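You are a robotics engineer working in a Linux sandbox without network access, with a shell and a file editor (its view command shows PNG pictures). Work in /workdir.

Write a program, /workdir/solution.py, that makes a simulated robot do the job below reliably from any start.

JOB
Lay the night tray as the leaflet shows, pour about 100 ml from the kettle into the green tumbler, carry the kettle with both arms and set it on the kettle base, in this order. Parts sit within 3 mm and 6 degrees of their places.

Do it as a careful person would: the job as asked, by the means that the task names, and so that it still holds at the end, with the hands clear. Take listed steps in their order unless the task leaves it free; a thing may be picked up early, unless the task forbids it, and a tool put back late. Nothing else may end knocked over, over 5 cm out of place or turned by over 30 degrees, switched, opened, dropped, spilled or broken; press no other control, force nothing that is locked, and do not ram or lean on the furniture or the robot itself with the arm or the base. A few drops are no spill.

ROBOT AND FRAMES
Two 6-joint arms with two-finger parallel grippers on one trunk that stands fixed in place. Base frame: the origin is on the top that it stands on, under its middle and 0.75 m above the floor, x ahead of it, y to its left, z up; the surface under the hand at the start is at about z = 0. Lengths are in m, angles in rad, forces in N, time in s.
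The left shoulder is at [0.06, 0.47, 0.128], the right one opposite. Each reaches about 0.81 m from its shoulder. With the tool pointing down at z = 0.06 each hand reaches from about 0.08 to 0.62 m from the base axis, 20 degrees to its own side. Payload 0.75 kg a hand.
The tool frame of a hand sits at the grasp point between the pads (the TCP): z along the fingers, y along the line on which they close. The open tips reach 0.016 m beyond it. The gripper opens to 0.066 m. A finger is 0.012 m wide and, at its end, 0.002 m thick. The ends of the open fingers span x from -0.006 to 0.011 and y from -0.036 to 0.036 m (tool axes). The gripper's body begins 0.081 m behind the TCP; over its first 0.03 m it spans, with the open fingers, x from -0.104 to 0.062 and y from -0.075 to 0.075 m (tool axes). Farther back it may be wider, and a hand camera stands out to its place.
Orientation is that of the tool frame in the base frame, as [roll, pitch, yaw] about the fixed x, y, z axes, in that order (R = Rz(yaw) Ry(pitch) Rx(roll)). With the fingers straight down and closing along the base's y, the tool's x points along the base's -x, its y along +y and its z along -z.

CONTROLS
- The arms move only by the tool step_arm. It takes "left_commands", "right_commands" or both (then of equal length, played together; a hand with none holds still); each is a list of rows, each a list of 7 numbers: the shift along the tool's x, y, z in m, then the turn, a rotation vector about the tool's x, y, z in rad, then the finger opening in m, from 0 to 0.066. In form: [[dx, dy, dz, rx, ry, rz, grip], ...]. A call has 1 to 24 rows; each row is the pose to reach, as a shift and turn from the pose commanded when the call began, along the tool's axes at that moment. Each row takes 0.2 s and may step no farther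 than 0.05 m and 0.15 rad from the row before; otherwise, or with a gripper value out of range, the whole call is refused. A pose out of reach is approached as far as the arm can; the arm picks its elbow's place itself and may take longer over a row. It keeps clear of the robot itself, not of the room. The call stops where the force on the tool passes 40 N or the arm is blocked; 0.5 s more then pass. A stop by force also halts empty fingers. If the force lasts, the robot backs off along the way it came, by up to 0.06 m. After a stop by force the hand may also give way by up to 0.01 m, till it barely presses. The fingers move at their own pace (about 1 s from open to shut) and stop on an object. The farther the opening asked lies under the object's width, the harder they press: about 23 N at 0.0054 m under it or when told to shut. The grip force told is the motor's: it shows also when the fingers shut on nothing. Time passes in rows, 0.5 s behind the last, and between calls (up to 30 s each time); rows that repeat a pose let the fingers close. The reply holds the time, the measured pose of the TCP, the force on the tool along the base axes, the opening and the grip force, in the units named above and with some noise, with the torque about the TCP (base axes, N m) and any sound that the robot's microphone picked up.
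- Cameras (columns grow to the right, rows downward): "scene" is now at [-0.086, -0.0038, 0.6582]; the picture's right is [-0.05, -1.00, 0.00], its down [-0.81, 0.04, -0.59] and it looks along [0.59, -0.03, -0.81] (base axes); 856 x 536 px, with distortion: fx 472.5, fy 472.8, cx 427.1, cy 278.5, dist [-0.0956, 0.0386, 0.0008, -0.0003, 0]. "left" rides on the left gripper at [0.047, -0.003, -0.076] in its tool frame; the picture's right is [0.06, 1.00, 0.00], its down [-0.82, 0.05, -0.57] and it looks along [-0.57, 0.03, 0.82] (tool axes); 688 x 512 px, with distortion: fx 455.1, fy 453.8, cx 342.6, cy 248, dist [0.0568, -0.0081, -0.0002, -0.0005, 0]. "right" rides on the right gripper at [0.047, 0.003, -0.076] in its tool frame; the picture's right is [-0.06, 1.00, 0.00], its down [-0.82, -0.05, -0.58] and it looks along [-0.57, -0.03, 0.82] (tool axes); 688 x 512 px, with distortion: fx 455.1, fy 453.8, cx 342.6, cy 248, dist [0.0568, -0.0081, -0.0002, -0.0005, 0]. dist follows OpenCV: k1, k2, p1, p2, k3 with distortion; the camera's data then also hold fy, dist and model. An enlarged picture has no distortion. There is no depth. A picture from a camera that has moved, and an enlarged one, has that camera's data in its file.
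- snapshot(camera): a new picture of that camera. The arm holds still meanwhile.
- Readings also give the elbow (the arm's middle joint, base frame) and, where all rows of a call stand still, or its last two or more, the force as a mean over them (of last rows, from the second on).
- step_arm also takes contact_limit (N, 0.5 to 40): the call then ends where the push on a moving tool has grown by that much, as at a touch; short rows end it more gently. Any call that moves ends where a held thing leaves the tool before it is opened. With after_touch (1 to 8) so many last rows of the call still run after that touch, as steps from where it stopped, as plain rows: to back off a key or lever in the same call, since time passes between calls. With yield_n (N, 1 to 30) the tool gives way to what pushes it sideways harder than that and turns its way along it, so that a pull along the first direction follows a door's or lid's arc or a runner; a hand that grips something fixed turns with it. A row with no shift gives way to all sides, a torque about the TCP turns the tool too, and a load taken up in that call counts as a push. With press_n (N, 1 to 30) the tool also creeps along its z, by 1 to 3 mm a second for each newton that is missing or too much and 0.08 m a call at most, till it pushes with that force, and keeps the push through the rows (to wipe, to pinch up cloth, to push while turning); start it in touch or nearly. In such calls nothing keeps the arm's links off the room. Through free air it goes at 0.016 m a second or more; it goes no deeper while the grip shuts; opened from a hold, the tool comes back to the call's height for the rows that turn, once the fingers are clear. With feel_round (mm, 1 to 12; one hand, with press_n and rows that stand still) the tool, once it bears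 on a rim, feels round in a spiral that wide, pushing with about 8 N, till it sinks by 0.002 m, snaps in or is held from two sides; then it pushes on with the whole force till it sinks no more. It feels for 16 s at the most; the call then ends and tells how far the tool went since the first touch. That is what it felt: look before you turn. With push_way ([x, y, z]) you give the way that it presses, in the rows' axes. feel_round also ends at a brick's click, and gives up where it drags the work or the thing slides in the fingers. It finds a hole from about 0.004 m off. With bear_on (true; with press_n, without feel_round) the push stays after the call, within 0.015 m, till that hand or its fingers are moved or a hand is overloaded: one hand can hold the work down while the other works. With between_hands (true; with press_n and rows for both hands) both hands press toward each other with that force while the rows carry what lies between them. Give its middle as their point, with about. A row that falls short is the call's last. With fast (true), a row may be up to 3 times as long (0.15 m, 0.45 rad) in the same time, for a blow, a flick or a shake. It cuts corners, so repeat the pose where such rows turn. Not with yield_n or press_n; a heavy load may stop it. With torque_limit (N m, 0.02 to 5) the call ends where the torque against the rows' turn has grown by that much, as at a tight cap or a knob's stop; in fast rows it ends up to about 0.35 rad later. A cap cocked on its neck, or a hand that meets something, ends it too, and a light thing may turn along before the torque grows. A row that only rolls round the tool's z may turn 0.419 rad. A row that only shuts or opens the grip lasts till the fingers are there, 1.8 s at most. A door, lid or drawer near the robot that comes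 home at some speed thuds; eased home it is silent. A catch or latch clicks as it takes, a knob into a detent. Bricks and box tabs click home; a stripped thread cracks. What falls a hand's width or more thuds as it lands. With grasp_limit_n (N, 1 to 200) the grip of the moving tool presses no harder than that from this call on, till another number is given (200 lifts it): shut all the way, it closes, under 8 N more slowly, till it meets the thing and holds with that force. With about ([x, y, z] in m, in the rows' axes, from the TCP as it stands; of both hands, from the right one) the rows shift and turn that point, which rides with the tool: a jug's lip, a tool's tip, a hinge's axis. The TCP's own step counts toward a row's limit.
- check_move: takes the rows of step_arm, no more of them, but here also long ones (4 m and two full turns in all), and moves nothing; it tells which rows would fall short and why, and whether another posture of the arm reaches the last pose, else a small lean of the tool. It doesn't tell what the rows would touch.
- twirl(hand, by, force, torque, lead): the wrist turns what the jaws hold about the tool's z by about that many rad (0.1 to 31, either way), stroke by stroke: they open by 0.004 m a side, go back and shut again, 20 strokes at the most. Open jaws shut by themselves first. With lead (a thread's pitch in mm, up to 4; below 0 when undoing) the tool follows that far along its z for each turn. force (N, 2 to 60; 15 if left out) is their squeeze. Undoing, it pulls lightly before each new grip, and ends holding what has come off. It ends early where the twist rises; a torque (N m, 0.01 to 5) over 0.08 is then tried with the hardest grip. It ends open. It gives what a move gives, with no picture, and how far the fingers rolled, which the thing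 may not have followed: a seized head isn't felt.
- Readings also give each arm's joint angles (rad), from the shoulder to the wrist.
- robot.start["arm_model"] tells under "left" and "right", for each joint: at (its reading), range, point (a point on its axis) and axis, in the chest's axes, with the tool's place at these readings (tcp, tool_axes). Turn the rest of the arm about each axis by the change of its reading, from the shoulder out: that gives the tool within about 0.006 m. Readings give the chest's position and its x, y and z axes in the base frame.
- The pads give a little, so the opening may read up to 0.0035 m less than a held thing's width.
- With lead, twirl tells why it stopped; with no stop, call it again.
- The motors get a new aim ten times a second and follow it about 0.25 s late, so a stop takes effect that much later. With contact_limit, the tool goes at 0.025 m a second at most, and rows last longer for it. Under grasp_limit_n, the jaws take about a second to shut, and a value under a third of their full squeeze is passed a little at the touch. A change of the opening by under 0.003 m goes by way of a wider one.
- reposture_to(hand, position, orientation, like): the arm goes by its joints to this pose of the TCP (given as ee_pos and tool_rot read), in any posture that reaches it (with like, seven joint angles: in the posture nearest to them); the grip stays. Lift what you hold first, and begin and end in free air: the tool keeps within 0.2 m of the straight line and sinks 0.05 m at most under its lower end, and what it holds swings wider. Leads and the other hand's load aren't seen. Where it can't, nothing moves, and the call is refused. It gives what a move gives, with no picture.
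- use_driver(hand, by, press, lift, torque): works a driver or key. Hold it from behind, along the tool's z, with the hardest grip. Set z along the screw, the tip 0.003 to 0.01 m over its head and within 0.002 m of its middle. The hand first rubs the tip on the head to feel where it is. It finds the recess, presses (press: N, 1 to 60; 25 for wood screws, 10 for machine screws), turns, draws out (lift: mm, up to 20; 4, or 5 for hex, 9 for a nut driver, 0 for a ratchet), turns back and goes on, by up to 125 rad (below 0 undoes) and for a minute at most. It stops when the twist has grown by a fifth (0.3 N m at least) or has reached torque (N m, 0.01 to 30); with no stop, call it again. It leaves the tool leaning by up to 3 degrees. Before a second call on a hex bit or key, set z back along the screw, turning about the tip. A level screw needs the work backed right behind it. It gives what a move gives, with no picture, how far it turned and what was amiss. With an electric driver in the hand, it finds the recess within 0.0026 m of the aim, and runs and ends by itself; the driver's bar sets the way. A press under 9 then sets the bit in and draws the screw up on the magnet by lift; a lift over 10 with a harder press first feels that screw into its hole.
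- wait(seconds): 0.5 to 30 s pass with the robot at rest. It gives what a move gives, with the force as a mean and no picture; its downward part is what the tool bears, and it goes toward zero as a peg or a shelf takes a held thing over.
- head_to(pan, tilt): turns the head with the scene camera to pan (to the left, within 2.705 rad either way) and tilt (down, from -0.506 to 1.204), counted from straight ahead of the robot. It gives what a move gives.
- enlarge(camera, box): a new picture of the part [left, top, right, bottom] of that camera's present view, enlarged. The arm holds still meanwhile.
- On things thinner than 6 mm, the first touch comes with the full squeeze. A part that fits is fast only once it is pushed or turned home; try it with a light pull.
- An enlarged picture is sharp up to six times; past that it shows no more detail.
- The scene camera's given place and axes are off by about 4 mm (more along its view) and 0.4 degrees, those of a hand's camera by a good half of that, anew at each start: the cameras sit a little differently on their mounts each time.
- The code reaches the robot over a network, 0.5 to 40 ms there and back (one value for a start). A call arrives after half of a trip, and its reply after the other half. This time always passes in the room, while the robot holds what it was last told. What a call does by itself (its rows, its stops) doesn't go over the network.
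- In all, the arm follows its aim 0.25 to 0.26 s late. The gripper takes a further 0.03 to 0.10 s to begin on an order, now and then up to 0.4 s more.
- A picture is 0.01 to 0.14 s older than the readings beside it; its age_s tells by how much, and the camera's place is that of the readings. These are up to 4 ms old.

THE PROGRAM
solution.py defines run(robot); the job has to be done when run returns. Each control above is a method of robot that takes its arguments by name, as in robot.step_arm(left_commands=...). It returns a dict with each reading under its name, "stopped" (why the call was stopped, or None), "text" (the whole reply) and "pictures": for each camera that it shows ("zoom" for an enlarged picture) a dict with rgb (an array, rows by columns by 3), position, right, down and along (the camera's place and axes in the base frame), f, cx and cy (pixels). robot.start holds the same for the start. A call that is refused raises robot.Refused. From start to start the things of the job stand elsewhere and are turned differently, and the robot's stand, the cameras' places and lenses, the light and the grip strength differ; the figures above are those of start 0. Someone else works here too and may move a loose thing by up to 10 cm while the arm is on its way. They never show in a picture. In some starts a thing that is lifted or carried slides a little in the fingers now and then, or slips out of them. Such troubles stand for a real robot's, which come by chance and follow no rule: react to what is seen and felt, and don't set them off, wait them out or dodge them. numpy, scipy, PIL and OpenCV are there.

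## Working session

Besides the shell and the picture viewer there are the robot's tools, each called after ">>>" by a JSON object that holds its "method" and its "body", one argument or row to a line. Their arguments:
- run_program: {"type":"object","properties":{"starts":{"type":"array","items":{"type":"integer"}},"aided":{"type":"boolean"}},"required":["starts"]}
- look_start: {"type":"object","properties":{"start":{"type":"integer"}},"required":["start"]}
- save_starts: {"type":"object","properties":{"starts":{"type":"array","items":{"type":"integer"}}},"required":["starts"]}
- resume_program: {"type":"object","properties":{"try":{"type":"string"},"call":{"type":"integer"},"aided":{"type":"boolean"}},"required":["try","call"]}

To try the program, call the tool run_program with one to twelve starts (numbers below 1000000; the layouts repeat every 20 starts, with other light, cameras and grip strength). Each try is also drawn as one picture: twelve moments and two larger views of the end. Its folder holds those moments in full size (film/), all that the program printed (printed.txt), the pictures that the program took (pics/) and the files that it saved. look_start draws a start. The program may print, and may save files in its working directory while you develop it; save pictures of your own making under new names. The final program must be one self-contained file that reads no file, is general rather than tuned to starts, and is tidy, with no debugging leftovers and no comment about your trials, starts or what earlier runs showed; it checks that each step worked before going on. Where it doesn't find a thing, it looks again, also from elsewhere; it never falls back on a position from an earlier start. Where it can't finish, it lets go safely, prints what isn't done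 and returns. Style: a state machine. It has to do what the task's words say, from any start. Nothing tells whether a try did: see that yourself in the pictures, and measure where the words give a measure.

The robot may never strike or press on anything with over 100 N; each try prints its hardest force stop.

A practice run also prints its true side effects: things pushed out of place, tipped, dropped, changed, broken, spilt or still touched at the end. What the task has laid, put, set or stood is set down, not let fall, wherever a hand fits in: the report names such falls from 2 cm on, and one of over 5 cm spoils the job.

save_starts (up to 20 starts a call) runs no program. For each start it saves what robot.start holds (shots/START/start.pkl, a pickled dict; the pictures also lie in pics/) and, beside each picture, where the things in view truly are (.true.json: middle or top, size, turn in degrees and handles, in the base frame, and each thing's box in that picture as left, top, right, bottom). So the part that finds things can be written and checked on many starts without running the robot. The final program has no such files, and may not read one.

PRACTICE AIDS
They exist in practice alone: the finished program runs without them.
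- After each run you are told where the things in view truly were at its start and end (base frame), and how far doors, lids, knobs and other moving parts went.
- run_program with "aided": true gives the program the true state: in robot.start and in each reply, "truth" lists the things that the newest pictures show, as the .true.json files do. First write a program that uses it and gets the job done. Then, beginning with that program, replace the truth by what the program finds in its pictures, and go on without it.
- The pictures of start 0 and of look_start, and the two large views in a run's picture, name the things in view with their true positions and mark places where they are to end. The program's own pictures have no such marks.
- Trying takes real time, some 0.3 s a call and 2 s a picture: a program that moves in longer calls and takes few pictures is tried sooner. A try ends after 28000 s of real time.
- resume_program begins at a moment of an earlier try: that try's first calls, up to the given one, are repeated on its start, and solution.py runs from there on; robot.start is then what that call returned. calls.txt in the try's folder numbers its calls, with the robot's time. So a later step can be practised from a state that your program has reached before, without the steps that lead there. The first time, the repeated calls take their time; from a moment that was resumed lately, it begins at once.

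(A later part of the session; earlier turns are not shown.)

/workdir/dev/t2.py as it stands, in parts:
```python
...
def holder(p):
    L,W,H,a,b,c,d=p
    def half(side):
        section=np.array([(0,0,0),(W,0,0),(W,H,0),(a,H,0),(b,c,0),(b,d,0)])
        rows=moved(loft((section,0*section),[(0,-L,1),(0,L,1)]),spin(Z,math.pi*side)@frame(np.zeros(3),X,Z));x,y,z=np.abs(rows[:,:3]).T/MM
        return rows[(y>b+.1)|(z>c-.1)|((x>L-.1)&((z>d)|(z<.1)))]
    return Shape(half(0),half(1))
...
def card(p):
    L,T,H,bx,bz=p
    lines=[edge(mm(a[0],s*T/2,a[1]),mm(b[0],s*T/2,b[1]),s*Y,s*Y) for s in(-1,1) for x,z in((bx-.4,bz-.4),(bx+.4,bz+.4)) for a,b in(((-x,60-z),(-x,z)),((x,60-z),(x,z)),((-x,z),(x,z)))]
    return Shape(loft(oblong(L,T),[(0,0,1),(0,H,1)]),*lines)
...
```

>>> {"method": "run_program", "body": {
  "starts": [100,102,103,104,107,114,116,119,101,108,111,113]
}}

```text
start 100: the program ran to its end; ended at 609 s after 432 calls; force stops 0; side effects: none; picture: runs/022_start100/film.png
truly, at the start (base frame, m): bamboo night tray middle [0.254, 0.171, 0.008], turned -93.0 degrees; green tumbler middle [0.333, -0.034, 0.063], turned -134.0 degrees; camomile tin middle [0.13, 0.008, 0.031], turned -178.0 degrees; mini honey jar middle [0.56, 0.103, 0.023], turned 165.0 degrees; card holder middle [0.246, -0.075, 0.023], turned 1.0 degrees; good night card middle [0.305, -0.22, 0.038], turned -90.0 degrees; kettle middle [0.482, 0.258, 0.108], turned -93.0 degrees; kettle base middle [0.483, 0.285, 0.012], turned -93.0 degrees; kettle lid middle [0.484, 0.286, 0.192], turned to -0.0 degrees (shut 0.0, open 80.0); kettle switch middle [0.478, 0.184, 0.197], turned to 0.0 degrees (shut 0.0, open 14.0); mug middle [0.26, -0.445, 0.043],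 turned -125.0 degrees; lid middle [0.535, -0.62, 0.21], turned -80.0 degrees; mug middle [0.3, -0.585, 0.043], turned -140.0 degrees; sugar pot middle [0.425, -0.545, 0.021], turned -90.0 degrees; lid middle [0.53, -0.73, 0.21], turned -110.0 degrees; still water bottle middle [0.535, -0.62, 0.107], turned -80.0 degrees
truly, at the end (base frame, m): bamboo night tray middle [0.254, 0.173, 0.008], turned -93.0 degrees; green tumbler middle [0.259, 0.247, 0.06], turned -112.0 degrees; camomile tin middle [0.278, 0.163, 0.036], turned -93.0 degrees; mini honey jar middle [0.276, 0.088, 0.028], turned -32.0 degrees; card holder middle [0.216, 0.125, 0.02], turned 87.0 degrees; good night card middle [0.216, 0.126, 0.049], turned -93.0 degrees; kettle middle [0.483, 0.258, 0.108], turned -93.0 degrees; kettle base middle [0.484, 0.286, 0.012], turned -93.0 degrees; mug middle [0.26, -0.445, 0.043], turned -125.0 degrees; kettle lid middle [0.485, 0.286, 0.192], turned to -0.0 degrees (shut 0.0, open 80.0); glass middle [0.405, 0.444, 0.05], turned -70.0 degrees; kettle switch middle [0.48, 0.184, 0.197], turned to 0.0 degrees (shut 0.0, open 14.0); mug middle [0.3, -0.585, 0.043], turned -140.0 degrees; night tray leaflet middle [0.512, -0.275, 0.133], turned -90.0 degrees; spray trigger middle [0.514, 0.587, 0.167], turned to -0.0 degrees (shut 0.0, open 20.0); teaspoon middle [0.2, -0.645, 0.007], turned 94.0 degrees
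truly, parts that move: kettle lid turns from 0 (shut) to 80 (open) degrees: -0 at the start, -0 to -0 on the way, -0 at the end; kettle switch turns from 0 (shut) to 14 (open) degrees: 0 at the start, 0 to 0 on the way, 0 at the end; spray trigger turns from 0 (shut) to 20 (open) degrees: -0 at the start, -0 to -0 on the way, -0 at the end; middle desk drawer slides from 0 (shut) to 350 (open) mm: 0 at the start, 0 to 0 on the way, 0 at the end; left desk drawer slides from 0 (shut) to 350 (open) mm: 0 at the start, 0 to 0 on the way, 0 at the end; kettle socket switch turns from 0 (shut) to 14 (open) degrees: 14 at the start, 14 to 14 on the way, 14 at the end
carry: no free way for the left arm
107 ml are in the tumbler

start 102: the program ran to its end; ended at 587 s after 430 calls; force stops 0; side effects: none; picture: runs/022_start102/film.png
truly, at the start (base frame, m): bamboo night tray middle [0.261, 0.071, 0.008], turned -98.0 degrees; green tumbler middle [0.287, -0.131, 0.063], turned 178.0 degrees; camomile tin middle [0.167, -0.136, 0.035], turned -139.0 degrees; mini honey jar middle [0.427, -0.095, 0.023], turned -15.0 degrees; card holder middle [0.292, -0.219, 0.023], turned 8.0 degrees; good night card middle [0.305, -0.32, 0.038], turned -90.0 degrees; kettle middle [0.482, 0.158, 0.108], turned -93.0 degrees; kettle base middle [0.483, 0.185, 0.012], turned -93.0 degrees; coiled cord middle [0.423, 0.641, 0.264]; spray trigger middle [0.48, 0.471, 0.167], turned to -0.0 degrees (shut 0.0, open 20.0); hair dryer middle [0.46, 0.624, 0.418], turned -89.0 degrees; mug middle [0.26, -0.545, 0.043], turned -125.0 degrees; spray bottle middle [0.459, 0.462, 0.103], turned -159.0 degrees; glass middle [0.405, 0.344, 0.05], turned -70.0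 degrees; night tray leaflet middle [0.512, -0.375, 0.133], turned -90.0 degrees; mug middle [0.3, -0.685, 0.043], turned -140.0 degrees
truly, at the end (base frame, m): bamboo night tray middle [0.261, 0.072, 0.008], turned -98.0 degrees; green tumbler middle [0.27, 0.145, 0.06], turned 169.0 degrees; camomile tin middle [0.283, 0.061, 0.036], turned 82.0 degrees; mini honey jar middle [0.273, -0.016, 0.028], turned 6.0 degrees; card holder middle [0.218, 0.028, 0.02], turned 82.0 degrees; good night card middle [0.22, 0.026, 0.049], turned -98.0 degrees; kettle middle [0.482, 0.16, 0.108], turned -95.0 degrees; kettle base middle [0.484, 0.186, 0.012], turned -93.0 degrees; spray trigger middle [0.48, 0.471, 0.167], turned to -0.0 degrees (shut 0.0, open 20.0); mug middle [0.26, -0.545, 0.043], turned -125.0 degrees; coiled cord middle [0.423, 0.641, 0.264]; glass middle [0.405, 0.344, 0.05], turned -70.0 degrees; kettle lid middle [0.485, 0.187, 0.192], turned to -0.0 degrees (shut 0.0, open 80.0); night board middle [0.265, -0.235, 0.011], turned -90.0 degrees; spray bottle middle [0.459, 0.462, 0.103], turned -159.0 degrees; hair dryer middle [0.46, 0.624, 0.418], turned -89.0 degrees
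truly, parts that move: spray trigger turns from 0 (shut) to 20 (open) degrees: -0 at the start, -0 to -0 on the way, -0 at the end; kettle lid turns from 0 (shut) to 80 (open) degrees: -0 at the start, -0 to -0 on the way, -0 at the end; kettle switch turns from 0 (shut) to 14 (open) degrees: 0 at the start, 0 to 0 on the way, 0 at the end; middle desk drawer slides from 0 (shut) to 350 (open) mm: 0 at the start, 0 to 0 on the way, 0 at the end; left desk drawer slides from 0 (shut) to 350 (open) mm: 0 at the start, 0 to 0 on the way, 0 at the end; kettle socket switch turns from 0 (shut) to 14 (open) degrees: 14 at the start, 14 to 14 on the way, 14 at the end
95 ml are in the tumbler

start 103: the program ran to its end; ended at 611 s after 461 calls; force stops 0; side effects: none; picture: runs/022_start103/film.png
truly, at the start (base frame, m): bamboo night tray middle [0.265, 0.066, 0.008], turned -92.0 degrees; green tumbler middle [0.296, -0.121, 0.063], turned 175.0 degrees; camomile tin middle [0.228, -0.21, 0.039], turned 144.0 degrees; mini honey jar middle [0.171, -0.14, 0.026], turned -167.0 degrees; card holder middle [0.37, -0.342, 0.015], turned -104.0 degrees; good night card middle [0.305, -0.32, 0.038], turned -90.0 degrees; kettle middle [0.482, 0.158, 0.108], turned -93.0 degrees; kettle base middle [0.483, 0.185, 0.012], turned -93.0 degrees; coiled cord middle [0.423, 0.641, 0.264]; spray trigger middle [0.452, 0.498, 0.167], turned to -0.0 degrees (shut 0.0, open 20.0); mug middle [0.26, -0.545, 0.043], turned -125.0 degrees; spray bottle middle [0.429, 0.494, 0.103], turned -170.0 degrees; glass middle [0.405, 0.344, 0.05], turned -70.0 degrees; night tray leaflet middle [0.526, -0.373, 0.133], turned -89.0 degrees; mug middle [0.3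, -0.685, 0.043], turned -140.0 degrees; lid middle [0.535, -0.72, 0.21], turned -80.0 degrees
truly, at the end (base frame, m): bamboo night tray middle [0.264, 0.066, 0.008], turned -92.0 degrees; green tumbler middle [0.268, 0.141, 0.06], turned 163.0 degrees; camomile tin middle [0.287, 0.058, 0.036], turned 88.0 degrees; mini honey jar middle [0.287, -0.021, 0.028], turned -49.0 degrees; card holder middle [0.228, 0.018, 0.02], turned -92.0 degrees; good night card middle [0.228, 0.017, 0.049], turned -92.0 degrees; kettle middle [0.484, 0.159, 0.108], turned -94.0 degrees; kettle base middle [0.484, 0.186, 0.012], turned -93.0 degrees; spray trigger middle [0.452, 0.498, 0.167], turned to -0.0 degrees (shut 0.0, open 20.0); mug middle [0.26, -0.545, 0.043], turned -125.0 degrees; coiled cord middle [0.423, 0.641, 0.264]; glass middle [0.405, 0.344, 0.05], turned -70.0 degrees; night board middle [0.265, -0.235, 0.011], turned -90.0 degrees; kettle lid middle [0.486, 0.187, 0.192], turned to -0.0 degrees (shut 0.0, open 80.0); spray bottle middle [0.429, 0.494, 0.103], turned -170.0 degrees; night tray leaflet middle [0.526, -0.373, 0.133], turned -89.0 degrees
truly, parts that move: spray trigger turns from 0 (shut) to 20 (open) degrees: -0 at the start, -0 to -0 on the way, -0 at the end; kettle lid turns from 0 (shut) to 80 (open) degrees: -0 at the start, -0 to -0 on the way, -0 at the end; kettle switch turns from 0 (shut) to 14 (open) degrees: 0 at the start, 0 to 0 on the way, 0 at the end; kettle socket switch turns from 0 (shut) to 14 (open) degrees: 14 at the start, 14 to 14 on the way, 14 at the end
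0 ml are in the tumbler
103 ml are in the tumbler

start 104: the program ran to its end; ended at 615 s after 464 calls; force stops 0; side effects: none; picture: runs/022_start104/film.png
truly, at the start (base frame, m): bamboo night tray middle [0.257, 0.171, 0.008], turned -90.0 degrees; green tumbler middle [0.393, 0.016, 0.055], turned 102.0 degrees; camomile tin middle [0.372, -0.206, 0.034], turned -33.0 degrees; mini honey jar middle [0.129, 0.004, 0.023], turned -88.0 degrees; card holder middle [0.221, -0.118, 0.023], turned -8.0 degrees; good night card middle [0.305, -0.22, 0.038], turned -90.0 degrees; kettle middle [0.482, 0.258, 0.108], turned -93.0 degrees; kettle base middle [0.483, 0.285, 0.012], turned -93.0 degrees; kettle lid middle [0.484, 0.286, 0.192], turned to -0.0 degrees (shut 0.0, open 80.0); kettle switch middle [0.478, 0.184, 0.197], turned to 0.0 degrees (shut 0.0, open 14.0); mug middle [0.26, -0.445, 0.043], turned -125.0 degrees; lid middle [0.535, -0.62, 0.21], turned -80.0 degrees; mug middle [0.3, -0.585, 0.043], turned -140.0 degrees; sugar pot middle [0.425, -0.545, 0.021], turned -90.0 degrees; lid middle [0.53, -0.73, 0.21], turned -110.0 degrees; still water bottle middle [0.535, -0.62, 0.107], turned -80.0 degrees
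truly, at the end (base frame, m): bamboo night tray middle [0.257, 0.17, 0.008], turned -90.0 degrees; green tumbler middle [0.257, 0.245, 0.06], turned 142.0 degrees; camomile tin middle [0.282, 0.162, 0.036], turned 180.0 degrees; mini honey jar middle [0.283, 0.085, 0.028], turned -74.0 degrees; card holder middle [0.221, 0.121, 0.02], turned -90.0 degrees; good night card middle [0.221, 0.12, 0.049], turned -90.0 degrees; kettle middle [0.481, 0.257, 0.108], turned -91.0 degrees; kettle base middle [0.483, 0.286, 0.012], turned -93.0 degrees; mug middle [0.26, -0.445, 0.043], turned -125.0 degrees; kettle lid middle [0.482, 0.284, 0.192], turned to -0.0 degrees (shut 0.0, open 80.0); glass middle [0.405, 0.444, 0.05], turned -70.0 degrees; kettle switch middle [0.479, 0.183, 0.197], turned to 0.0 degrees (shut 0.0, open 14.0); mug middle [0.3, -0.585, 0.043], turned -140.0 degrees; spray trigger middle [0.494, 0.574, 0.167], turned to -0.0 degrees (shut 0.0, open 20.0); night tray leaflet middle [0.512, -0.275, 0.133], turned -90.0 degrees; teaspoon middle [0.2, -0.645, 0.007], turned 94.0 degrees
truly, parts that move: kettle lid turns from 0 (shut) to 80 (open) degrees: -0 at the start, -0 to -0 on the way, -0 at the end; kettle switch turns from 0 (shut) to 14 (open) degrees: 0 at the start, 0 to 0 on the way, 0 at the end; spray trigger turns from 0 (shut) to 20 (open) degrees: -0 at the start, -0 to -0 on the way, -0 at the end; middle desk drawer slides from 0 (shut) to 350 (open) mm: 0 at the start, 0 to 0 on the way, 0 at the end; left desk drawer slides from 0 (shut) to 350 (open) mm: 0 at the start, 0 to 0 on the way, 0 at the end; kettle socket switch turns from 0 (shut) to 14 (open) degrees: 14 at the start, 14 to 14 on the way, 14 at the end
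align: the right arm cannot reach along that line
101 ml are in the tumbler

start 107: the program ran to its end; ended at 683 s after 551 calls; force stops 0; side effects: none; picture: runs/022_start107/film.png
truly, at the start (base frame, m): bamboo night tray middle [0.27, 0.155, 0.008], turned -103.0 degrees; green tumbler middle [0.16, -0.043, 0.059], turned 118.0 degrees; camomile tin middle [0.372, -0.085, 0.031], turned -164.0 degrees; mini honey jar middle [0.363, -0.185, 0.025], turned 66.0 degrees; card holder middle [0.225, -0.22, 0.023], turned -90.0 degrees; good night card middle [0.305, -0.22, 0.038], turned -90.0 degrees; kettle middle [0.482, 0.258, 0.108], turned -93.0 degrees; kettle base middle [0.483, 0.285, 0.012], turned -93.0 degrees; kettle switch middle [0.478, 0.184, 0.197], turned to 0.0 degrees (shut 0.0, open 14.0); kettle lid middle [0.484, 0.286, 0.192], turned to -0.0 degrees (shut 0.0, open 80.0); mug middle [0.26, -0.445, 0.043], turned -125.0 degrees; lid middle [0.535, -0.62, 0.21], turned -80.0 degrees; mug middle [0.3, -0.585, 0.043], turned -140.0 degrees; sugar pot middle [0.425, -0.545, 0.021], turned -90.0 degrees; lid middle [0.53, -0.73, 0.21], turned -110.0 degrees; still water bottle middle [0.535, -0.62, 0.107], turned -80.0 degrees
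truly, at the end (base frame, m): bamboo night tray middle [0.272, 0.153, 0.008], turned -102.0 degrees; green tumbler middle [0.289, 0.225, 0.06], turned 42.0 degrees; camomile tin middle [0.294, 0.14, 0.036], turned -103.0 degrees; mini honey jar middle [0.28, 0.064, 0.028], turned 169.0 degrees; card holder middle [0.228, 0.111, 0.02], turned -102.0 degrees; good night card middle [0.228, 0.112, 0.049], turned -102.0 degrees; kettle middle [0.485, 0.259, 0.108], turned -92.0 degrees; kettle base middle [0.484, 0.286, 0.012], turned -93.0 degrees; mug middle [0.26, -0.445, 0.043], turned -125.0 degrees; kettle lid middle [0.486, 0.286, 0.192], turned to -0.0 degrees (shut 0.0, open 80.0); glass middle [0.405, 0.444, 0.05], turned -70.0 degrees; kettle switch middle [0.481, 0.184, 0.197], turned to 0.0 degrees (shut 0.0, open 14.0); mug middle [0.3, -0.585, 0.043], turned -140.0 degrees; night tray leaflet middle [0.512, -0.275, 0.133], turned -90.0 degrees; teaspoon middle [0.2, -0.645, 0.007], turned 94.0 degrees; night board middle [0.265, -0.135, 0.011], turned -90.0 degrees
truly, parts that move: kettle switch turns from 0 (shut) to 14 (open) degrees: 0 at the start, 0 to 0 on the way, 0 at the end; kettle lid turns from 0 (shut) to 80 (open) degrees: -0 at the start, -0 to -0 on the way, -0 at the end; spray trigger turns from 0 (shut) to 20 (open) degrees: -0 at the start, -0 to -0 on the way, -0 at the end; middle desk drawer slides from 0 (shut) to 350 (open) mm: 0 at the start, 0 to 0 on the way, 0 at the end; left desk drawer slides from 0 (shut) to 350 (open) mm: 0 at the start, 0 to 0 on the way, 0 at the end; kettle socket switch turns from 0 (shut) to 14 (open) degrees: 14 at the start, 14 to 14 on the way, 14 at the end
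101 ml are in the tumbler

start 114: the program ran to its end; ended at 672 s after 511 calls; force stops 0; side effects: none; picture: runs/022_start114/film.png
truly, at the start (base frame, m): bamboo night tray middle [0.266, 0.161, 0.008], turned -86.0 degrees; green tumbler middle [0.257, -0.07, 0.063], turned 135.0 degrees; camomile tin middle [0.137, -0.03, 0.031], turned 7.0 degrees; mini honey jar middle [0.468, 0.087, 0.023], turned -161.0 degrees; card holder middle [0.225, -0.22, 0.023], turned -90.0 degrees; good night card middle [0.305, -0.22, 0.038], turned -90.0 degrees; kettle middle [0.482, 0.258, 0.108], turned -93.0 degrees; kettle base middle [0.483, 0.285, 0.012], turned -93.0 degrees; kettle switch middle [0.478, 0.184, 0.197], turned to 0.0 degrees (shut 0.0, open 14.0); kettle lid middle [0.484, 0.286, 0.192], turned to -0.0 degrees (shut 0.0, open 80.0); mug middle [0.26, -0.445, 0.043], turned -125.0 degrees; lid middle [0.535, -0.62, 0.21], turned -80.0 degrees; mug middle [0.3, -0.585, 0.043], turned -140.0 degrees; sugar pot middle [0.425, -0.545, 0.021], turned -90.0 degrees; lid middle [0.53, -0.73, 0.21], turned -110.0 degrees; night tray leaflet middle [0.5, -0.275, 0.133], turned -91.0 degrees
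truly, at the end (base frame, m): bamboo night tray middle [0.264, 0.156, 0.008], turned -87.0 degrees; green tumbler middle [0.259, 0.23, 0.06], turned 122.0 degrees; camomile tin middle [0.289, 0.15, 0.036], turned 3.0 degrees; mini honey jar middle [0.295, 0.072, 0.028], turned -159.0 degrees; card holder middle [0.231, 0.105, 0.02], turned -86.0 degrees; good night card middle [0.229, 0.104, 0.049], turned -86.0 degrees; kettle middle [0.482, 0.258, 0.108], turned -92.0 degrees; kettle base middle [0.484, 0.286, 0.012], turned -93.0 degrees; mug middle [0.26, -0.445, 0.043], turned -125.0 degrees; kettle lid middle [0.483, 0.285, 0.192], turned to -0.0 degrees (shut 0.0, open 80.0); kettle switch middle [0.478, 0.184, 0.197], turned to 0.0 degrees (shut 0.0, open 14.0); glass middle [0.405, 0.444, 0.05], turned -70.0 degrees; mug middle [0.3, -0.585, 0.043], turned -140.0 degrees; night tray leaflet middle [0.5, -0.275, 0.133], turned -91.0 degrees; spray bottle middle [0.416, 0.559, 0.103], turned -156.0 degrees; teaspoon middle [0.2, -0.645, 0.007], turned 94.0 degrees
truly, parts that move: kettle switch turns from 0 (shut) to 14 (open) degrees: 0 at the start, 0 to 0 on the way, 0 at the end; kettle lid turns from 0 (shut) to 80 (open) degrees: -0 at the start, -0 to -0 on the way, -0 at the end; spray trigger turns from 0 (shut) to 20 (open) degrees: -0 at the start, -0 to -0 on the way, -0 at the end; middle desk drawer slides from 0 (shut) to 350 (open) mm: 0 at the start, 0 to 0 on the way, 0 at the end; left desk drawer slides from 0 (shut) to 350 (open) mm: 0 at the start, 0 to 0 on the way, 0 at the end; kettle socket switch turns from 0 (shut) to 14 (open) degrees: 14 at the start, 14 to 14 on the way, 14 at the end
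101 ml are in the tumbler

start 116: the program ran to its end; ended at 693 s after 532 calls; force stops 0; side effects: none; picture: runs/022_start116/film.png
truly, at the start (base frame, m): bamboo night tray middle [0.19, 0.01, 0.008], turned -82.0 degrees; green tumbler middle [0.374, -0.144, 0.055], turned 30.0 degrees; camomile tin middle [0.116, -0.22, 0.035], turned 114.0 degrees; mini honey jar middle [0.272, -0.256, 0.031], turned -149.0 degrees; card holder middle [0.278, -0.18, 0.023], turned 34.0 degrees; good night card middle [0.255, -0.37, 0.038], turned -90.0 degrees; kettle middle [0.432, 0.108, 0.108], turned -93.0 degrees; kettle base middle [0.434, 0.135, 0.012], turned -93.0 degrees; coiled cord middle [0.373, 0.591, 0.264]; spray trigger middle [0.443, 0.42, 0.167], turned to -0.0 degrees (shut 0.0, open 20.0); kettle switch middle [0.428, 0.034, 0.197], turned to 0.0 degrees (shut 0.0, open 14.0); spray bottle middle [0.422, 0.413, 0.103], turned -160.0 degrees; kettle lid middle [0.434, 0.136, 0.192], turned to -0.0 degrees (shut 0.0, open 80.0); glass middle [0.355, 0.294, 0.05], turned -70.0 degrees; red cloth middle [0.43, 0.519, 0.011], its own corners [[0.378, 0.459, 0.006], [0.361, 0.469, 0.007], [0.495, 0.484, 0.009], [0.509, 0.492, 0.006]], 44% lying open; night board middle [0.215, -0.285, 0.011], turned -90.0 degrees
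truly, at the end (base frame, m): bamboo night tray middle [0.189, 0.01, 0.008], turned -82.0 degrees; green tumbler middle [0.179, 0.085, 0.06], turned 111.0 degrees; camomile tin middle [0.215, 0.006, 0.036], turned 98.0 degrees; mini honey jar middle [0.226, -0.072, 0.028], turned 111.0 degrees; card holder middle [0.162, -0.044, 0.02], turned 98.0 degrees; good night card middle [0.162, -0.044, 0.049], turned -82.0 degrees; kettle middle [0.432, 0.111, 0.108], turned -93.0 degrees; kettle base middle [0.434, 0.136, 0.012], turned -93.0 degrees; coiled cord middle [0.373, 0.591, 0.264]; spray trigger middle [0.443, 0.42, 0.167], turned to -0.0 degrees (shut 0.0, open 20.0); hair dryer middle [0.41, 0.574, 0.418], turned -89.0 degrees; glass middle [0.355, 0.294, 0.05], turned -70.0 degrees; night board middle [0.214, -0.285, 0.011], turned -90.0 degrees; spray bottle middle [0.422, 0.413, 0.103], turned -160.0 degrees; night tray leaflet middle [0.462, -0.425, 0.133], turned -90.0 degrees; kettle lid middle [0.434, 0.138, 0.192], turned to -0.0 degrees (shut 0.0, open 80.0)
truly, parts that move: spray trigger turns from 0 (shut) to 20 (open) degrees: -0 at the start, -0 to -0 on the way, -0 at the end; kettle switch turns from 0 (shut) to 14 (open) degrees: 0 at the start, 0 to 0 on the way, 0 at the end; kettle lid turns from 0 (shut) to 80 (open) degrees: -0 at the start, -0 to -0 on the way, -0 at the end; kettle socket switch turns from 0 (shut) to 14 (open) degrees: 14 at the start, 14 to 14 on the way, 14 at the end
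97 ml are in the tumbler

start 119: the program ran to its end; ended at 759 s after 555 calls; force stops 0; side effects: none; picture: runs/022_start119/film.png
truly, at the start (base frame, m): bamboo night tray middle [0.225, 0.111, 0.008], turned -102.0 degrees; green tumbler middle [0.265, -0.09, 0.063], turned -90.0 degrees; camomile tin middle [0.388, -0.107, 0.022], turned 133.0 degrees; mini honey jar middle [0.365, -0.06, 0.023], turned -43.0 degrees; card holder middle [0.347, -0.365, 0.015], turned 95.0 degrees; good night card middle [0.305, -0.27, 0.038], turned -90.0 degrees; kettle middle [0.482, 0.208, 0.108], turned -93.0 degrees; kettle base middle [0.483, 0.235, 0.012], turned -93.0 degrees; spray trigger middle [0.431, 0.516, 0.167], turned to -0.0 degrees (shut 0.0, open 20.0); coiled cord middle [0.423, 0.691, 0.264]; mug middle [0.26, -0.495, 0.043], turned -125.0 degrees; spray bottle middle [0.411, 0.507, 0.103], turned -156.0 degrees; glass middle [0.405, 0.394, 0.05], turned -70.0 degrees; lid middle [0.535, -0.67, 0.21], turned -80.0 degrees; mug middle [0.3, -0.635, 0.043], turned -140.0 degrees; kettle lid middle [0.484, 0.236, 0.192], turned to -0.0 degrees (shut 0.0, open 80.0)
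truly, at the end (base frame, m): bamboo night tray middle [0.225, 0.112, 0.008], turned -102.0 degrees; green tumbler middle [0.241, 0.184, 0.06], turned -99.0 degrees; camomile tin middle [0.248, 0.099, 0.036], turned -102.0 degrees; mini honey jar middle [0.232, 0.023, 0.028], turned 22.0 degrees; card holder middle [0.18, 0.07, 0.02], turned 78.0 degrees; good night card middle [0.181, 0.07, 0.049], turned -102.0 degrees; kettle middle [0.483, 0.207, 0.108], turned -94.0 degrees; kettle base middle [0.484, 0.236, 0.012], turned -93.0 degrees; spray trigger middle [0.431, 0.516, 0.167], turned to -0.0 degrees (shut 0.0, open 20.0); mug middle [0.26, -0.495, 0.043], turned -125.0 degrees; kettle lid middle [0.485, 0.234, 0.192], turned to -0.0 degrees (shut 0.0, open 80.0); glass middle [0.405, 0.394, 0.05], turned -70.0 degrees; spray bottle middle [0.411, 0.507, 0.103], turned -156.0 degrees; coiled cord middle [0.423, 0.691, 0.264]; night tray leaflet middle [0.512, -0.325, 0.133], turned -90.0 degrees; kettle switch middle [0.477, 0.132, 0.197], turned to 0.0 degrees (shut 0.0, open 14.0)
truly, parts that move: spray trigger turns from 0 (shut) to 20 (open) degrees: -0 at the start, -0 to -0 on the way, -0 at the end; kettle lid turns from 0 (shut) to 80 (open) degrees: -0 at the start, -0 to -0 on the way, -0 at the end; kettle switch turns from 0 (shut) to 14 (open) degrees: 0 at the start, 0 to 0 on the way, 0 at the end; left desk drawer slides from 0 (shut) to 350 (open) mm: 0 at the start, 0 to 0 on the way, 0 at the end; middle desk drawer slides from 0 (shut) to 350 (open) mm: 0 at the start, 0 to 0 on the way, 0 at the end; kettle socket switch turns from 0 (shut) to 14 (open) degrees: 14 at the start, 14 to 14 on the way, 14 at the end
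99 ml are in the tumbler

start 101: the program ran to its end; ended at 677 s after 502 calls; force stops 0; side effects: none; picture: runs/022_start101/film.png
truly, at the start (base frame, m): bamboo night tray middle [0.223, 0.114, 0.008], turned -87.0 degrees; green tumbler middle [0.105, -0.055, 0.027], turned 80.0 degrees; camomile tin middle [0.273, -0.153, 0.039], turned 100.0 degrees; mini honey jar middle [0.366, -0.284, 0.023], turned -135.0 degrees; card holder middle [0.225, -0.27, 0.023], turned -90.0 degrees; good night card middle [0.305, -0.27, 0.038], turned -90.0 degrees; kettle middle [0.482, 0.208, 0.108], turned -93.0 degrees; kettle base middle [0.483, 0.235, 0.012], turned -93.0 degrees; kettle switch middle [0.478, 0.134, 0.197], turned to 0.0 degrees (shut 0.0, open 14.0); kettle lid middle [0.484, 0.236, 0.192], turned to -0.0 degrees (shut 0.0, open 80.0); mug middle [0.26, -0.495, 0.043], turned -125.0 degrees; lid middle [0.535, -0.67, 0.21], turned -80.0 degrees; mug middle [0.3, -0.635, 0.043], turned -140.0 degrees; night tray leaflet middle [0.512, -0.325, 0.133], turned -90.0 degrees; sugar pot middle [0.425, -0.595, 0.021], turned -90.0 degrees; lid middle [0.53, -0.78, 0.21], turned -110.0 degrees
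truly, at the end (base frame, m): bamboo night tray middle [0.223, 0.116, 0.008], turned -87.0 degrees; green tumbler middle [0.218, 0.191, 0.06], turned -95.0 degrees; camomile tin middle [0.247, 0.11, 0.036], turned -177.0 degrees; mini honey jar middle [0.252, 0.034, 0.028], turned -11.0 degrees; card holder middle [0.19, 0.065, 0.02], turned -87.0 degrees; good night card middle [0.19, 0.064, 0.049], turned -87.0 degrees; kettle middle [0.483, 0.21, 0.108], turned -94.0 degrees; kettle base middle [0.484, 0.236, 0.012], turned -93.0 degrees; mug middle [0.26, -0.495, 0.043], turned -125.0 degrees; kettle lid middle [0.485, 0.237, 0.192], turned to -0.0 degrees (shut 0.0, open 80.0); spray trigger middle [0.478, 0.524, 0.167], turned to -0.0 degrees (shut 0.0, open 20.0); glass middle [0.405, 0.394, 0.05], turned -70.0 degrees; coiled cord middle [0.423, 0.691, 0.264]; kettle switch middle [0.478, 0.136, 0.197], turned to 0.0 degrees (shut 0.0, open 14.0); night tray leaflet middle [0.512, -0.325, 0.133], turned -90.0 degrees; night board middle [0.265, -0.185, 0.011], turned -90.0 degrees
truly, parts that move: kettle switch turns from 0 (shut) to 14 (open) degrees: 0 at the start, 0 to 0 on the way, 0 at the end; kettle lid turns from 0 (shut) to 80 (open) degrees: -0 at the start, -0 to -0 on the way, -0 at the end; spray trigger turns from 0 (shut) to 20 (open) degrees: -0 at the start, -0 to -0 on the way, -0 at the end; kettle socket switch turns from 0 (shut) to 14 (open) degrees: 14 at the start, 14 to 14 on the way, 14 at the end
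bring_kettle: the kettle has slid in the hands
105 ml are in the tumbler

start 108: the program ran to its end; ended at 688 s after 506 calls; force stops 0; side effects: none; picture: runs/022_start108/film.png
truly, at the start (base frame, m): bamboo night tray middle [0.27, 0.121, 0.008], turned -94.0 degrees; green tumbler middle [0.434, -0.079, 0.028], turned -86.0 degrees; camomile tin middle [0.37, -0.185, 0.031], turned 92.0 degrees; mini honey jar middle [0.24, -0.129, 0.031], turned -85.0 degrees; card holder middle [0.362, -0.389, 0.015], turned 20.0 degrees; good night card middle [0.305, -0.27, 0.038], turned -90.0 degrees; kettle middle [0.482, 0.208, 0.108], turned -93.0 degrees; kettle base middle [0.483, 0.235, 0.012], turned -93.0 degrees; kettle switch middle [0.478, 0.134, 0.197], turned to 0.0 degrees (shut 0.0, open 14.0); mug middle [0.26, -0.495, 0.043], turned -125.0 degrees; kettle lid middle [0.484, 0.236, 0.192], turned to -0.0 degrees (shut 0.0, open 80.0); lid middle [0.535, -0.67, 0.21], turned -80.0 degrees; mug middle [0.3, -0.635, 0.043], turned -140.0 degrees; night tray leaflet middle [0.512, -0.325, 0.133], turned -90.0 degrees; sugar pot middle [0.425, -0.595, 0.021], turned -90.0 degrees; still water bottle middle [0.535, -0.67, 0.107], turned -80.0 degrees
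truly, at the end (base frame, m): bamboo night tray middle [0.268, 0.123, 0.008], turned -95.0 degrees; green tumbler middle [0.273, 0.198, 0.06], turned -78.0 degrees; camomile tin middle [0.292, 0.112, 0.036], turned -5.0 degrees; mini honey jar middle [0.287, 0.036, 0.028], turned -63.0 degrees; card holder middle [0.229, 0.076, 0.02], turned 85.0 degrees; good night card middle [0.227, 0.075, 0.049], turned -95.0 degrees; kettle middle [0.48, 0.209, 0.108], turned -93.0 degrees; kettle base middle [0.484, 0.236, 0.012], turned -93.0 degrees; mug middle [0.26, -0.495, 0.043], turned -125.0 degrees; kettle lid middle [0.482, 0.237, 0.192], turned to -0.0 degrees (shut 0.0, open 80.0); glass middle [0.405, 0.394, 0.05], turned -70.0 degrees; spray trigger middle [0.501, 0.531, 0.167], turned to -0.0 degrees (shut 0.0, open 20.0); kettle switch middle [0.477, 0.135, 0.197], turned to 0.0 degrees (shut 0.0, open 14.0); night board middle [0.264, -0.186, 0.011], turned -91.0 degrees; coiled cord middle [0.423, 0.691, 0.264]; night tray leaflet middle [0.512, -0.325, 0.133], turned -90.0 degrees
truly, parts that move: kettle switch turns from 0 (shut) to 14 (open) degrees: 0 at the start, 0 to 0 on the way, 0 at the end; kettle lid turns from 0 (shut) to 80 (open) degrees: -0 at the start, -0 to -0 on the way, -0 at the end; spray trigger turns from 0 (shut) to 20 (open) degrees: -0 at the start, -0 to -0 on the way, -0 at the end; hair dryer switch slides from 0 (shut) to 12 (open) mm: -0 at the start, -0 to -0 on the way, -0 at the end; left desk drawer slides from 0 (shut) to 350 (open) mm: 0 at the start, 0 to 0 on the way, 0 at the end; middle desk drawer slides from 0 (shut) to 350 (open) mm: 0 at the start, 0 to 0 on the way, 0 at the end; kettle socket switch turns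 from 0 (shut) to 14 (open) degrees: 14 at the start, 14 to 14 on the way, 14 at the end
101 ml are in the tumbler

start 111: the program ran to its end; ended at 958 s after 706 calls; force stops 0; side effects: none; picture: runs/022_start111/film.png
truly, at the start (base frame, m): bamboo night tray middle [0.22, 0.145, 0.008], turned -5.0 degrees; green tumbler middle [0.436, -0.135, 0.027], turned -78.0 degrees; camomile tin middle [0.267, -0.124, 0.039], turned -123.0 degrees; mini honey jar middle [0.153, -0.194, 0.023], turned 107.0 degrees; card holder middle [0.172, -0.123, 0.02], turned 174.0 degrees; good night card middle [0.305, -0.32, 0.038], turned -90.0 degrees; kettle middle [0.482, 0.158, 0.108], turned -93.0 degrees; kettle base middle [0.483, 0.185, 0.012], turned -93.0 degrees; kettle switch middle [0.478, 0.084, 0.197], turned to 0.0 degrees (shut 0.0, open 14.0); mug middle [0.26, -0.545, 0.043], turned -125.0 degrees; kettle lid middle [0.484, 0.186, 0.192], turned to -0.0 degrees (shut 0.0, open 80.0); night tray leaflet middle [0.512, -0.375, 0.133], turned -90.0 degrees; mug middle [0.3, -0.685, 0.043], turned -140.0 degrees; lid middle [0.535, -0.72, 0.21], turned -80.0 degrees; sugar pot middle [0.425, -0.645, 0.021], turned -90.0 degrees; night board middle [0.265, -0.235, 0.011], turned -90.0 degrees
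truly, at the end (base frame, m): bamboo night tray middle [0.219, 0.145, 0.008], turned -5.0 degrees; green tumbler middle [0.144, 0.152, 0.06], turned 157.0 degrees; camomile tin middle [0.229, 0.168, 0.036], turned 175.0 degrees; mini honey jar middle [0.305, 0.164, 0.028], turned -167.0 degrees; card holder middle [0.265, 0.107, 0.02], turned 175.0 degrees; good night card middle [0.265, 0.106, 0.049], turned -5.0 degrees; kettle middle [0.483, 0.159, 0.108], turned -92.0 degrees; kettle base middle [0.484, 0.186, 0.012], turned -93.0 degrees; spray trigger middle [0.463, 0.478, 0.167], turned to -0.0 degrees (shut 0.0, open 20.0); mug middle [0.26, -0.545, 0.043], turned -125.0 degrees; coiled cord middle [0.423, 0.641, 0.264]; glass middle [0.405, 0.344, 0.05], turned -70.0 degrees; kettle lid middle [0.484, 0.186, 0.192], turned to -0.0 degrees (shut 0.0, open 80.0); night board middle [0.264, -0.235, 0.011], turned -90.0 degrees; spray bottle middle [0.44, 0.474, 0.103], turned -170.0 degrees; hair dryer middle [0.46, 0.624, 0.418], turned -89.0 degrees
truly, parts that move: kettle switch turns from 0 (shut) to 14 (open) degrees: 0 at the start, 0 to 0 on the way, 0 at the end; kettle lid turns from 0 (shut) to 80 (open) degrees: -0 at the start, -0 to -0 on the way, -0 at the end; spray trigger turns from 0 (shut) to 20 (open) degrees: -0 at the start, -0 to -0 on the way, -0 at the end; left desk drawer slides from 0 (shut) to 350 (open) mm: 0 at the start, 0 to 0 on the way, 0 at the end; middle desk drawer slides from 0 (shut) to 350 (open) mm: 0 at the start, 0 to 0 on the way, 0 at the end; kettle socket switch turns from 0 (shut) to 14 (open) degrees: 14 at the start, 14 to 14 on the way, 14 at the end
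105 ml are in the tumbler

start 113: the program ran to its end; ended at 664 s after 462 calls; force stops 0; side effects: none; picture: runs/022_start113/film.png
truly, at the start (base frame, m): bamboo night tray middle [0.269, 0.076, 0.008], turned -87.0 degrees; green tumbler middle [0.091, -0.106, 0.027], turned -101.0 degrees; camomile tin middle [0.126, 0.0, 0.031], turned 162.0 degrees; mini honey jar middle [0.372, -0.22, 0.023], turned -102.0 degrees; card holder middle [0.36, -0.095, 0.02], turned -3.0 degrees; good night card middle [0.305, -0.32, 0.038], turned -90.0 degrees; kettle middle [0.482, 0.158, 0.108], turned -93.0 degrees; kettle base middle [0.483, 0.185, 0.012], turned -93.0 degrees; kettle lid middle [0.484, 0.186, 0.192], turned to -0.0 degrees (shut 0.0, open 80.0); kettle switch middle [0.478, 0.084, 0.197], turned to 0.0 degrees (shut 0.0, open 14.0); mug middle [0.26, -0.545, 0.043], turned -125.0 degrees; night tray leaflet middle [0.512, -0.375, 0.133], turned -90.0 degrees; mug middle [0.3, -0.685, 0.043], turned -140.0 degrees; lid middle [0.535, -0.72, 0.21], turned -80.0 degrees; glass middle [0.405, 0.344, 0.05], turned -70.0 degrees; sugar pot middle [0.425, -0.645, 0.021], turned -90.0 degrees
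truly, at the end (base frame, m): bamboo night tray middle [0.268, 0.077, 0.008], turned -87.0 degrees; green tumbler middle [0.264, 0.153, 0.06], turned 48.0 degrees; camomile tin middle [0.293, 0.071, 0.036], turned -177.0 degrees; mini honey jar middle [0.298, -0.006, 0.028], turned -9.0 degrees; card holder middle [0.236, 0.026, 0.02], turned 93.0 degrees; good night card middle [0.235, 0.024, 0.049], turned -87.0 degrees; kettle middle [0.48, 0.159, 0.108], turned -92.0 degrees; kettle base middle [0.484, 0.186, 0.012], turned -93.0 degrees; mug middle [0.26, -0.545, 0.043], turned -125.0 degrees; coiled cord middle [0.423, 0.641, 0.264]; spray trigger middle [0.504, 0.485, 0.167], turned to -0.0 degrees (shut 0.0, open 20.0); glass middle [0.405, 0.344, 0.05], turned -70.0 degrees; kettle lid middle [0.481, 0.186, 0.192], turned to -0.0 degrees (shut 0.0, open 80.0); night board middle [0.264, -0.235, 0.011], turned -90.0 degrees; night tray leaflet middle [0.512, -0.375, 0.133], turned -90.0 degrees; spray bottle middle [0.482, 0.48, 0.103], turned -166.0 degrees
truly, parts that move: kettle lid turns from 0 (shut) to 80 (open) degrees: -0 at the start, -0 to -0 on the way, -0 at the end; kettle switch turns from 0 (shut) to 14 (open) degrees: 0 at the start, 0 to 0 on the way, 0 at the end; spray trigger turns from 0 (shut) to 20 (open) degrees: -0 at the start, -0 to -0 on the way, -0 at the end; kettle socket switch turns from 0 (shut) to 14 (open) degrees: 14 at the start, 14 to 14 on the way, 14 at the end
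grasp: an arm fell short of its pose
105 ml are in the tumbler
```

```bash
cd /workdir; cmp solution.py runs/022_start100/solution.py && echo same; cp solution.py dev/solution_022.py; ls runs/022_start100 runs/022_start100/film
cat > dev/k17.py <<'EOF'
import numpy as np, math
# start: tray(x,y,yaw), tumbler, tin(+yaw), jar, holder(+yaw), card(+yaw), kettle lid, kettle base   (mm, from the run report)
D={100:((254,173,-93),(259,247),(278,163,-93),(276,88),(216,125,87),(216,126,-93),(485,286),(484,286)),
102:((261,72,-98),(270,145),(283,61,82),(273,-16),(218,28,82),(220,26,-98),(485,187),(484,186)),
103:((264,66,-92),(268,141),(287,58,88),(287,-21),(228,18,-92),(228,17,-92),(486,187),(484,186)),
104:((257,170,-90),(257,245),(282,162,180),(283,85),(221,121,-90),(221,120,-90),(482,284),(483,286)),
107:((272,153,-102),(289,225),(294,140,-103),(280,64),(228,111,-102),(228,112,-102),(486,286),(484,286)),
114:((264,156,-87),(259,230),(289,150,3),(295,72),(231,105,-86),(229,104,-86),(483,285),(484,286)),
116:((189,10,-82),(179,85),(215,6,98),(226,-72),(162,-44,98),(162,-44,-82),(434,138),(434,136)),
119:((225,112,-102),(241,184),(248,99,-102),(232,23),(180,70,78),(181,70,-102),(485,234),(484,236)),
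101:((223,116,-87),(218,191),(247,110,-177),(252,34),(190,65,-87),(190,64,-87),(485,237),(484,236)),
108:((268,123,-95),(273,198),(292,112,-5),(287,36),(229,76,85),(227,75,-95),(482,237),(484,236)),
111:((219,145,-5),(144,152),(229,168,175),(305,164),(265,107,175),(265,106,-5),(484,186),(484,186)),
113:((268,77,-87),(264,153),(293,71,-177),(298,-6),(236,26,93),(235,24,-87),(481,186),(484,186))}
NOM=[('tumbler',(-75,0),0),('tin',(8,24),90),('jar',(85,26),0),('holder',(50,-35),180),('card',(50,-35),360)]
def report(D):
  for s,(t,*P) in D.items():
    a=math.radians(t[2]);R=np.array([[math.cos(a),math.sin(a)],[-math.sin(a),math.cos(a)]]);o=[]
    for (n,nom,sym),p in zip(NOM,P):
        e=R@(np.array(p[:2])-t[:2])-nom
        o.append(f"{n} {np.hypot(*e):.1f}"+(f"/{(p[2]-t[2]+sym/2)%sym-sym/2:.0f}d" if sym else ''))
    print(s,*o,f"card-holder {np.hypot(*(np.array(P[4][:2])-P[3][:2])):.1f} kettle {np.hypot(*(np.array(P[5])-P[6])):.1f}",sep=' | ')
if __name__=='__main__': report(D)
EOF
python dev/k17.py; grep -c "" runs/022_start103/calls.txt; head -3 runs/022_start103/calls.txt; ls runs/022_start103/pics | tail -8
```

```text
same
runs/022_start100:
calls.txt
film
film.png
pics
printed.txt
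solution.py

runs/022_start100/film:
00_0s.png
01_39s.png
02_63s.png
03_96s.png
04_142s.png
05_190s.png
06_231s.png
07_292s.png
08_387s.png
09_503s.png
10_559s.png
11_609s.png
100 | tumbler 1.4 | tin 0.9/0d | jar 1.3 | holder 0.4/0d | card 1.2/0d | card-holder 1.0 kettle 1.0
102 | tumbler 1.9 | tin 0.7/0d | jar 1.9 | holder 1.5/0d | card 1.5/0d | card-holder 2.8 kettle 1.4
103 | tumbler 1.4 | tin 1.1/0d | jar 1.1 | holder 1.0/0d | card 0.8/0d | card-holder 1.0 kettle 2.2
104 | tumbler 0.0 | tin 1.0/0d | jar 0.0 | holder 1.4/0d | card 1.0/0d | card-holder 1.0 kettle 2.2
107 | tumbler 2.0 | tin 0.3/-1d | jar 0.5 | holder 0.7/0d | card 0.9/0d | card-holder 1.0 kettle 2.0
114 | tumbler 1.4 | tin 1.0/0d | jar 0.8 | holder 1.0/1d | card 2.7/1d | card-holder 2.2 kettle 1.4
116 | tumbler 0.9 | tin 1.3/0d | jar 1.6 | holder 0.8/0d | card 0.8/0d | card-holder 0.0 kettle 2.0
119 | tumbler 1.4 | tin 1.2/0d | jar 0.9 | holder 0.5/0d | card 0.7/0d | card-holder 1.0 kettle 2.2
101 | tumbler 1.1 | tin 0.8/0d | jar 2.1 | holder 1.0/0d | card 0.7/0d | card-holder 1.0 kettle 1.4
108 | tumbler 1.6 | tin 1.2/0d | jar 0.5 | holder 0.3/0d | card 2.2/0d | card-holder 2.2 kettle 2.2
111 | tumbler 0.5 | tin 0.2/0d | jar 1.1 | holder 1.4/0d | card 0.8/0d | card-holder 1.0 kettle 0.0
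113 | tumbler 1.1 | tin 1.0/0d | jar 0.7 | holder 0.8/0d | card 1.4/0d | card-holder 2.2 kettle 3.0
461
1 1.4 s reposture_to
2 2.7 s reposture_to
3 3.8 s head_to
492_zoom.json
492_zoom.png
502_scene.json
502_scene.png
503_zoom.json
503_zoom.png
504_zoom.json
504_zoom.png
```

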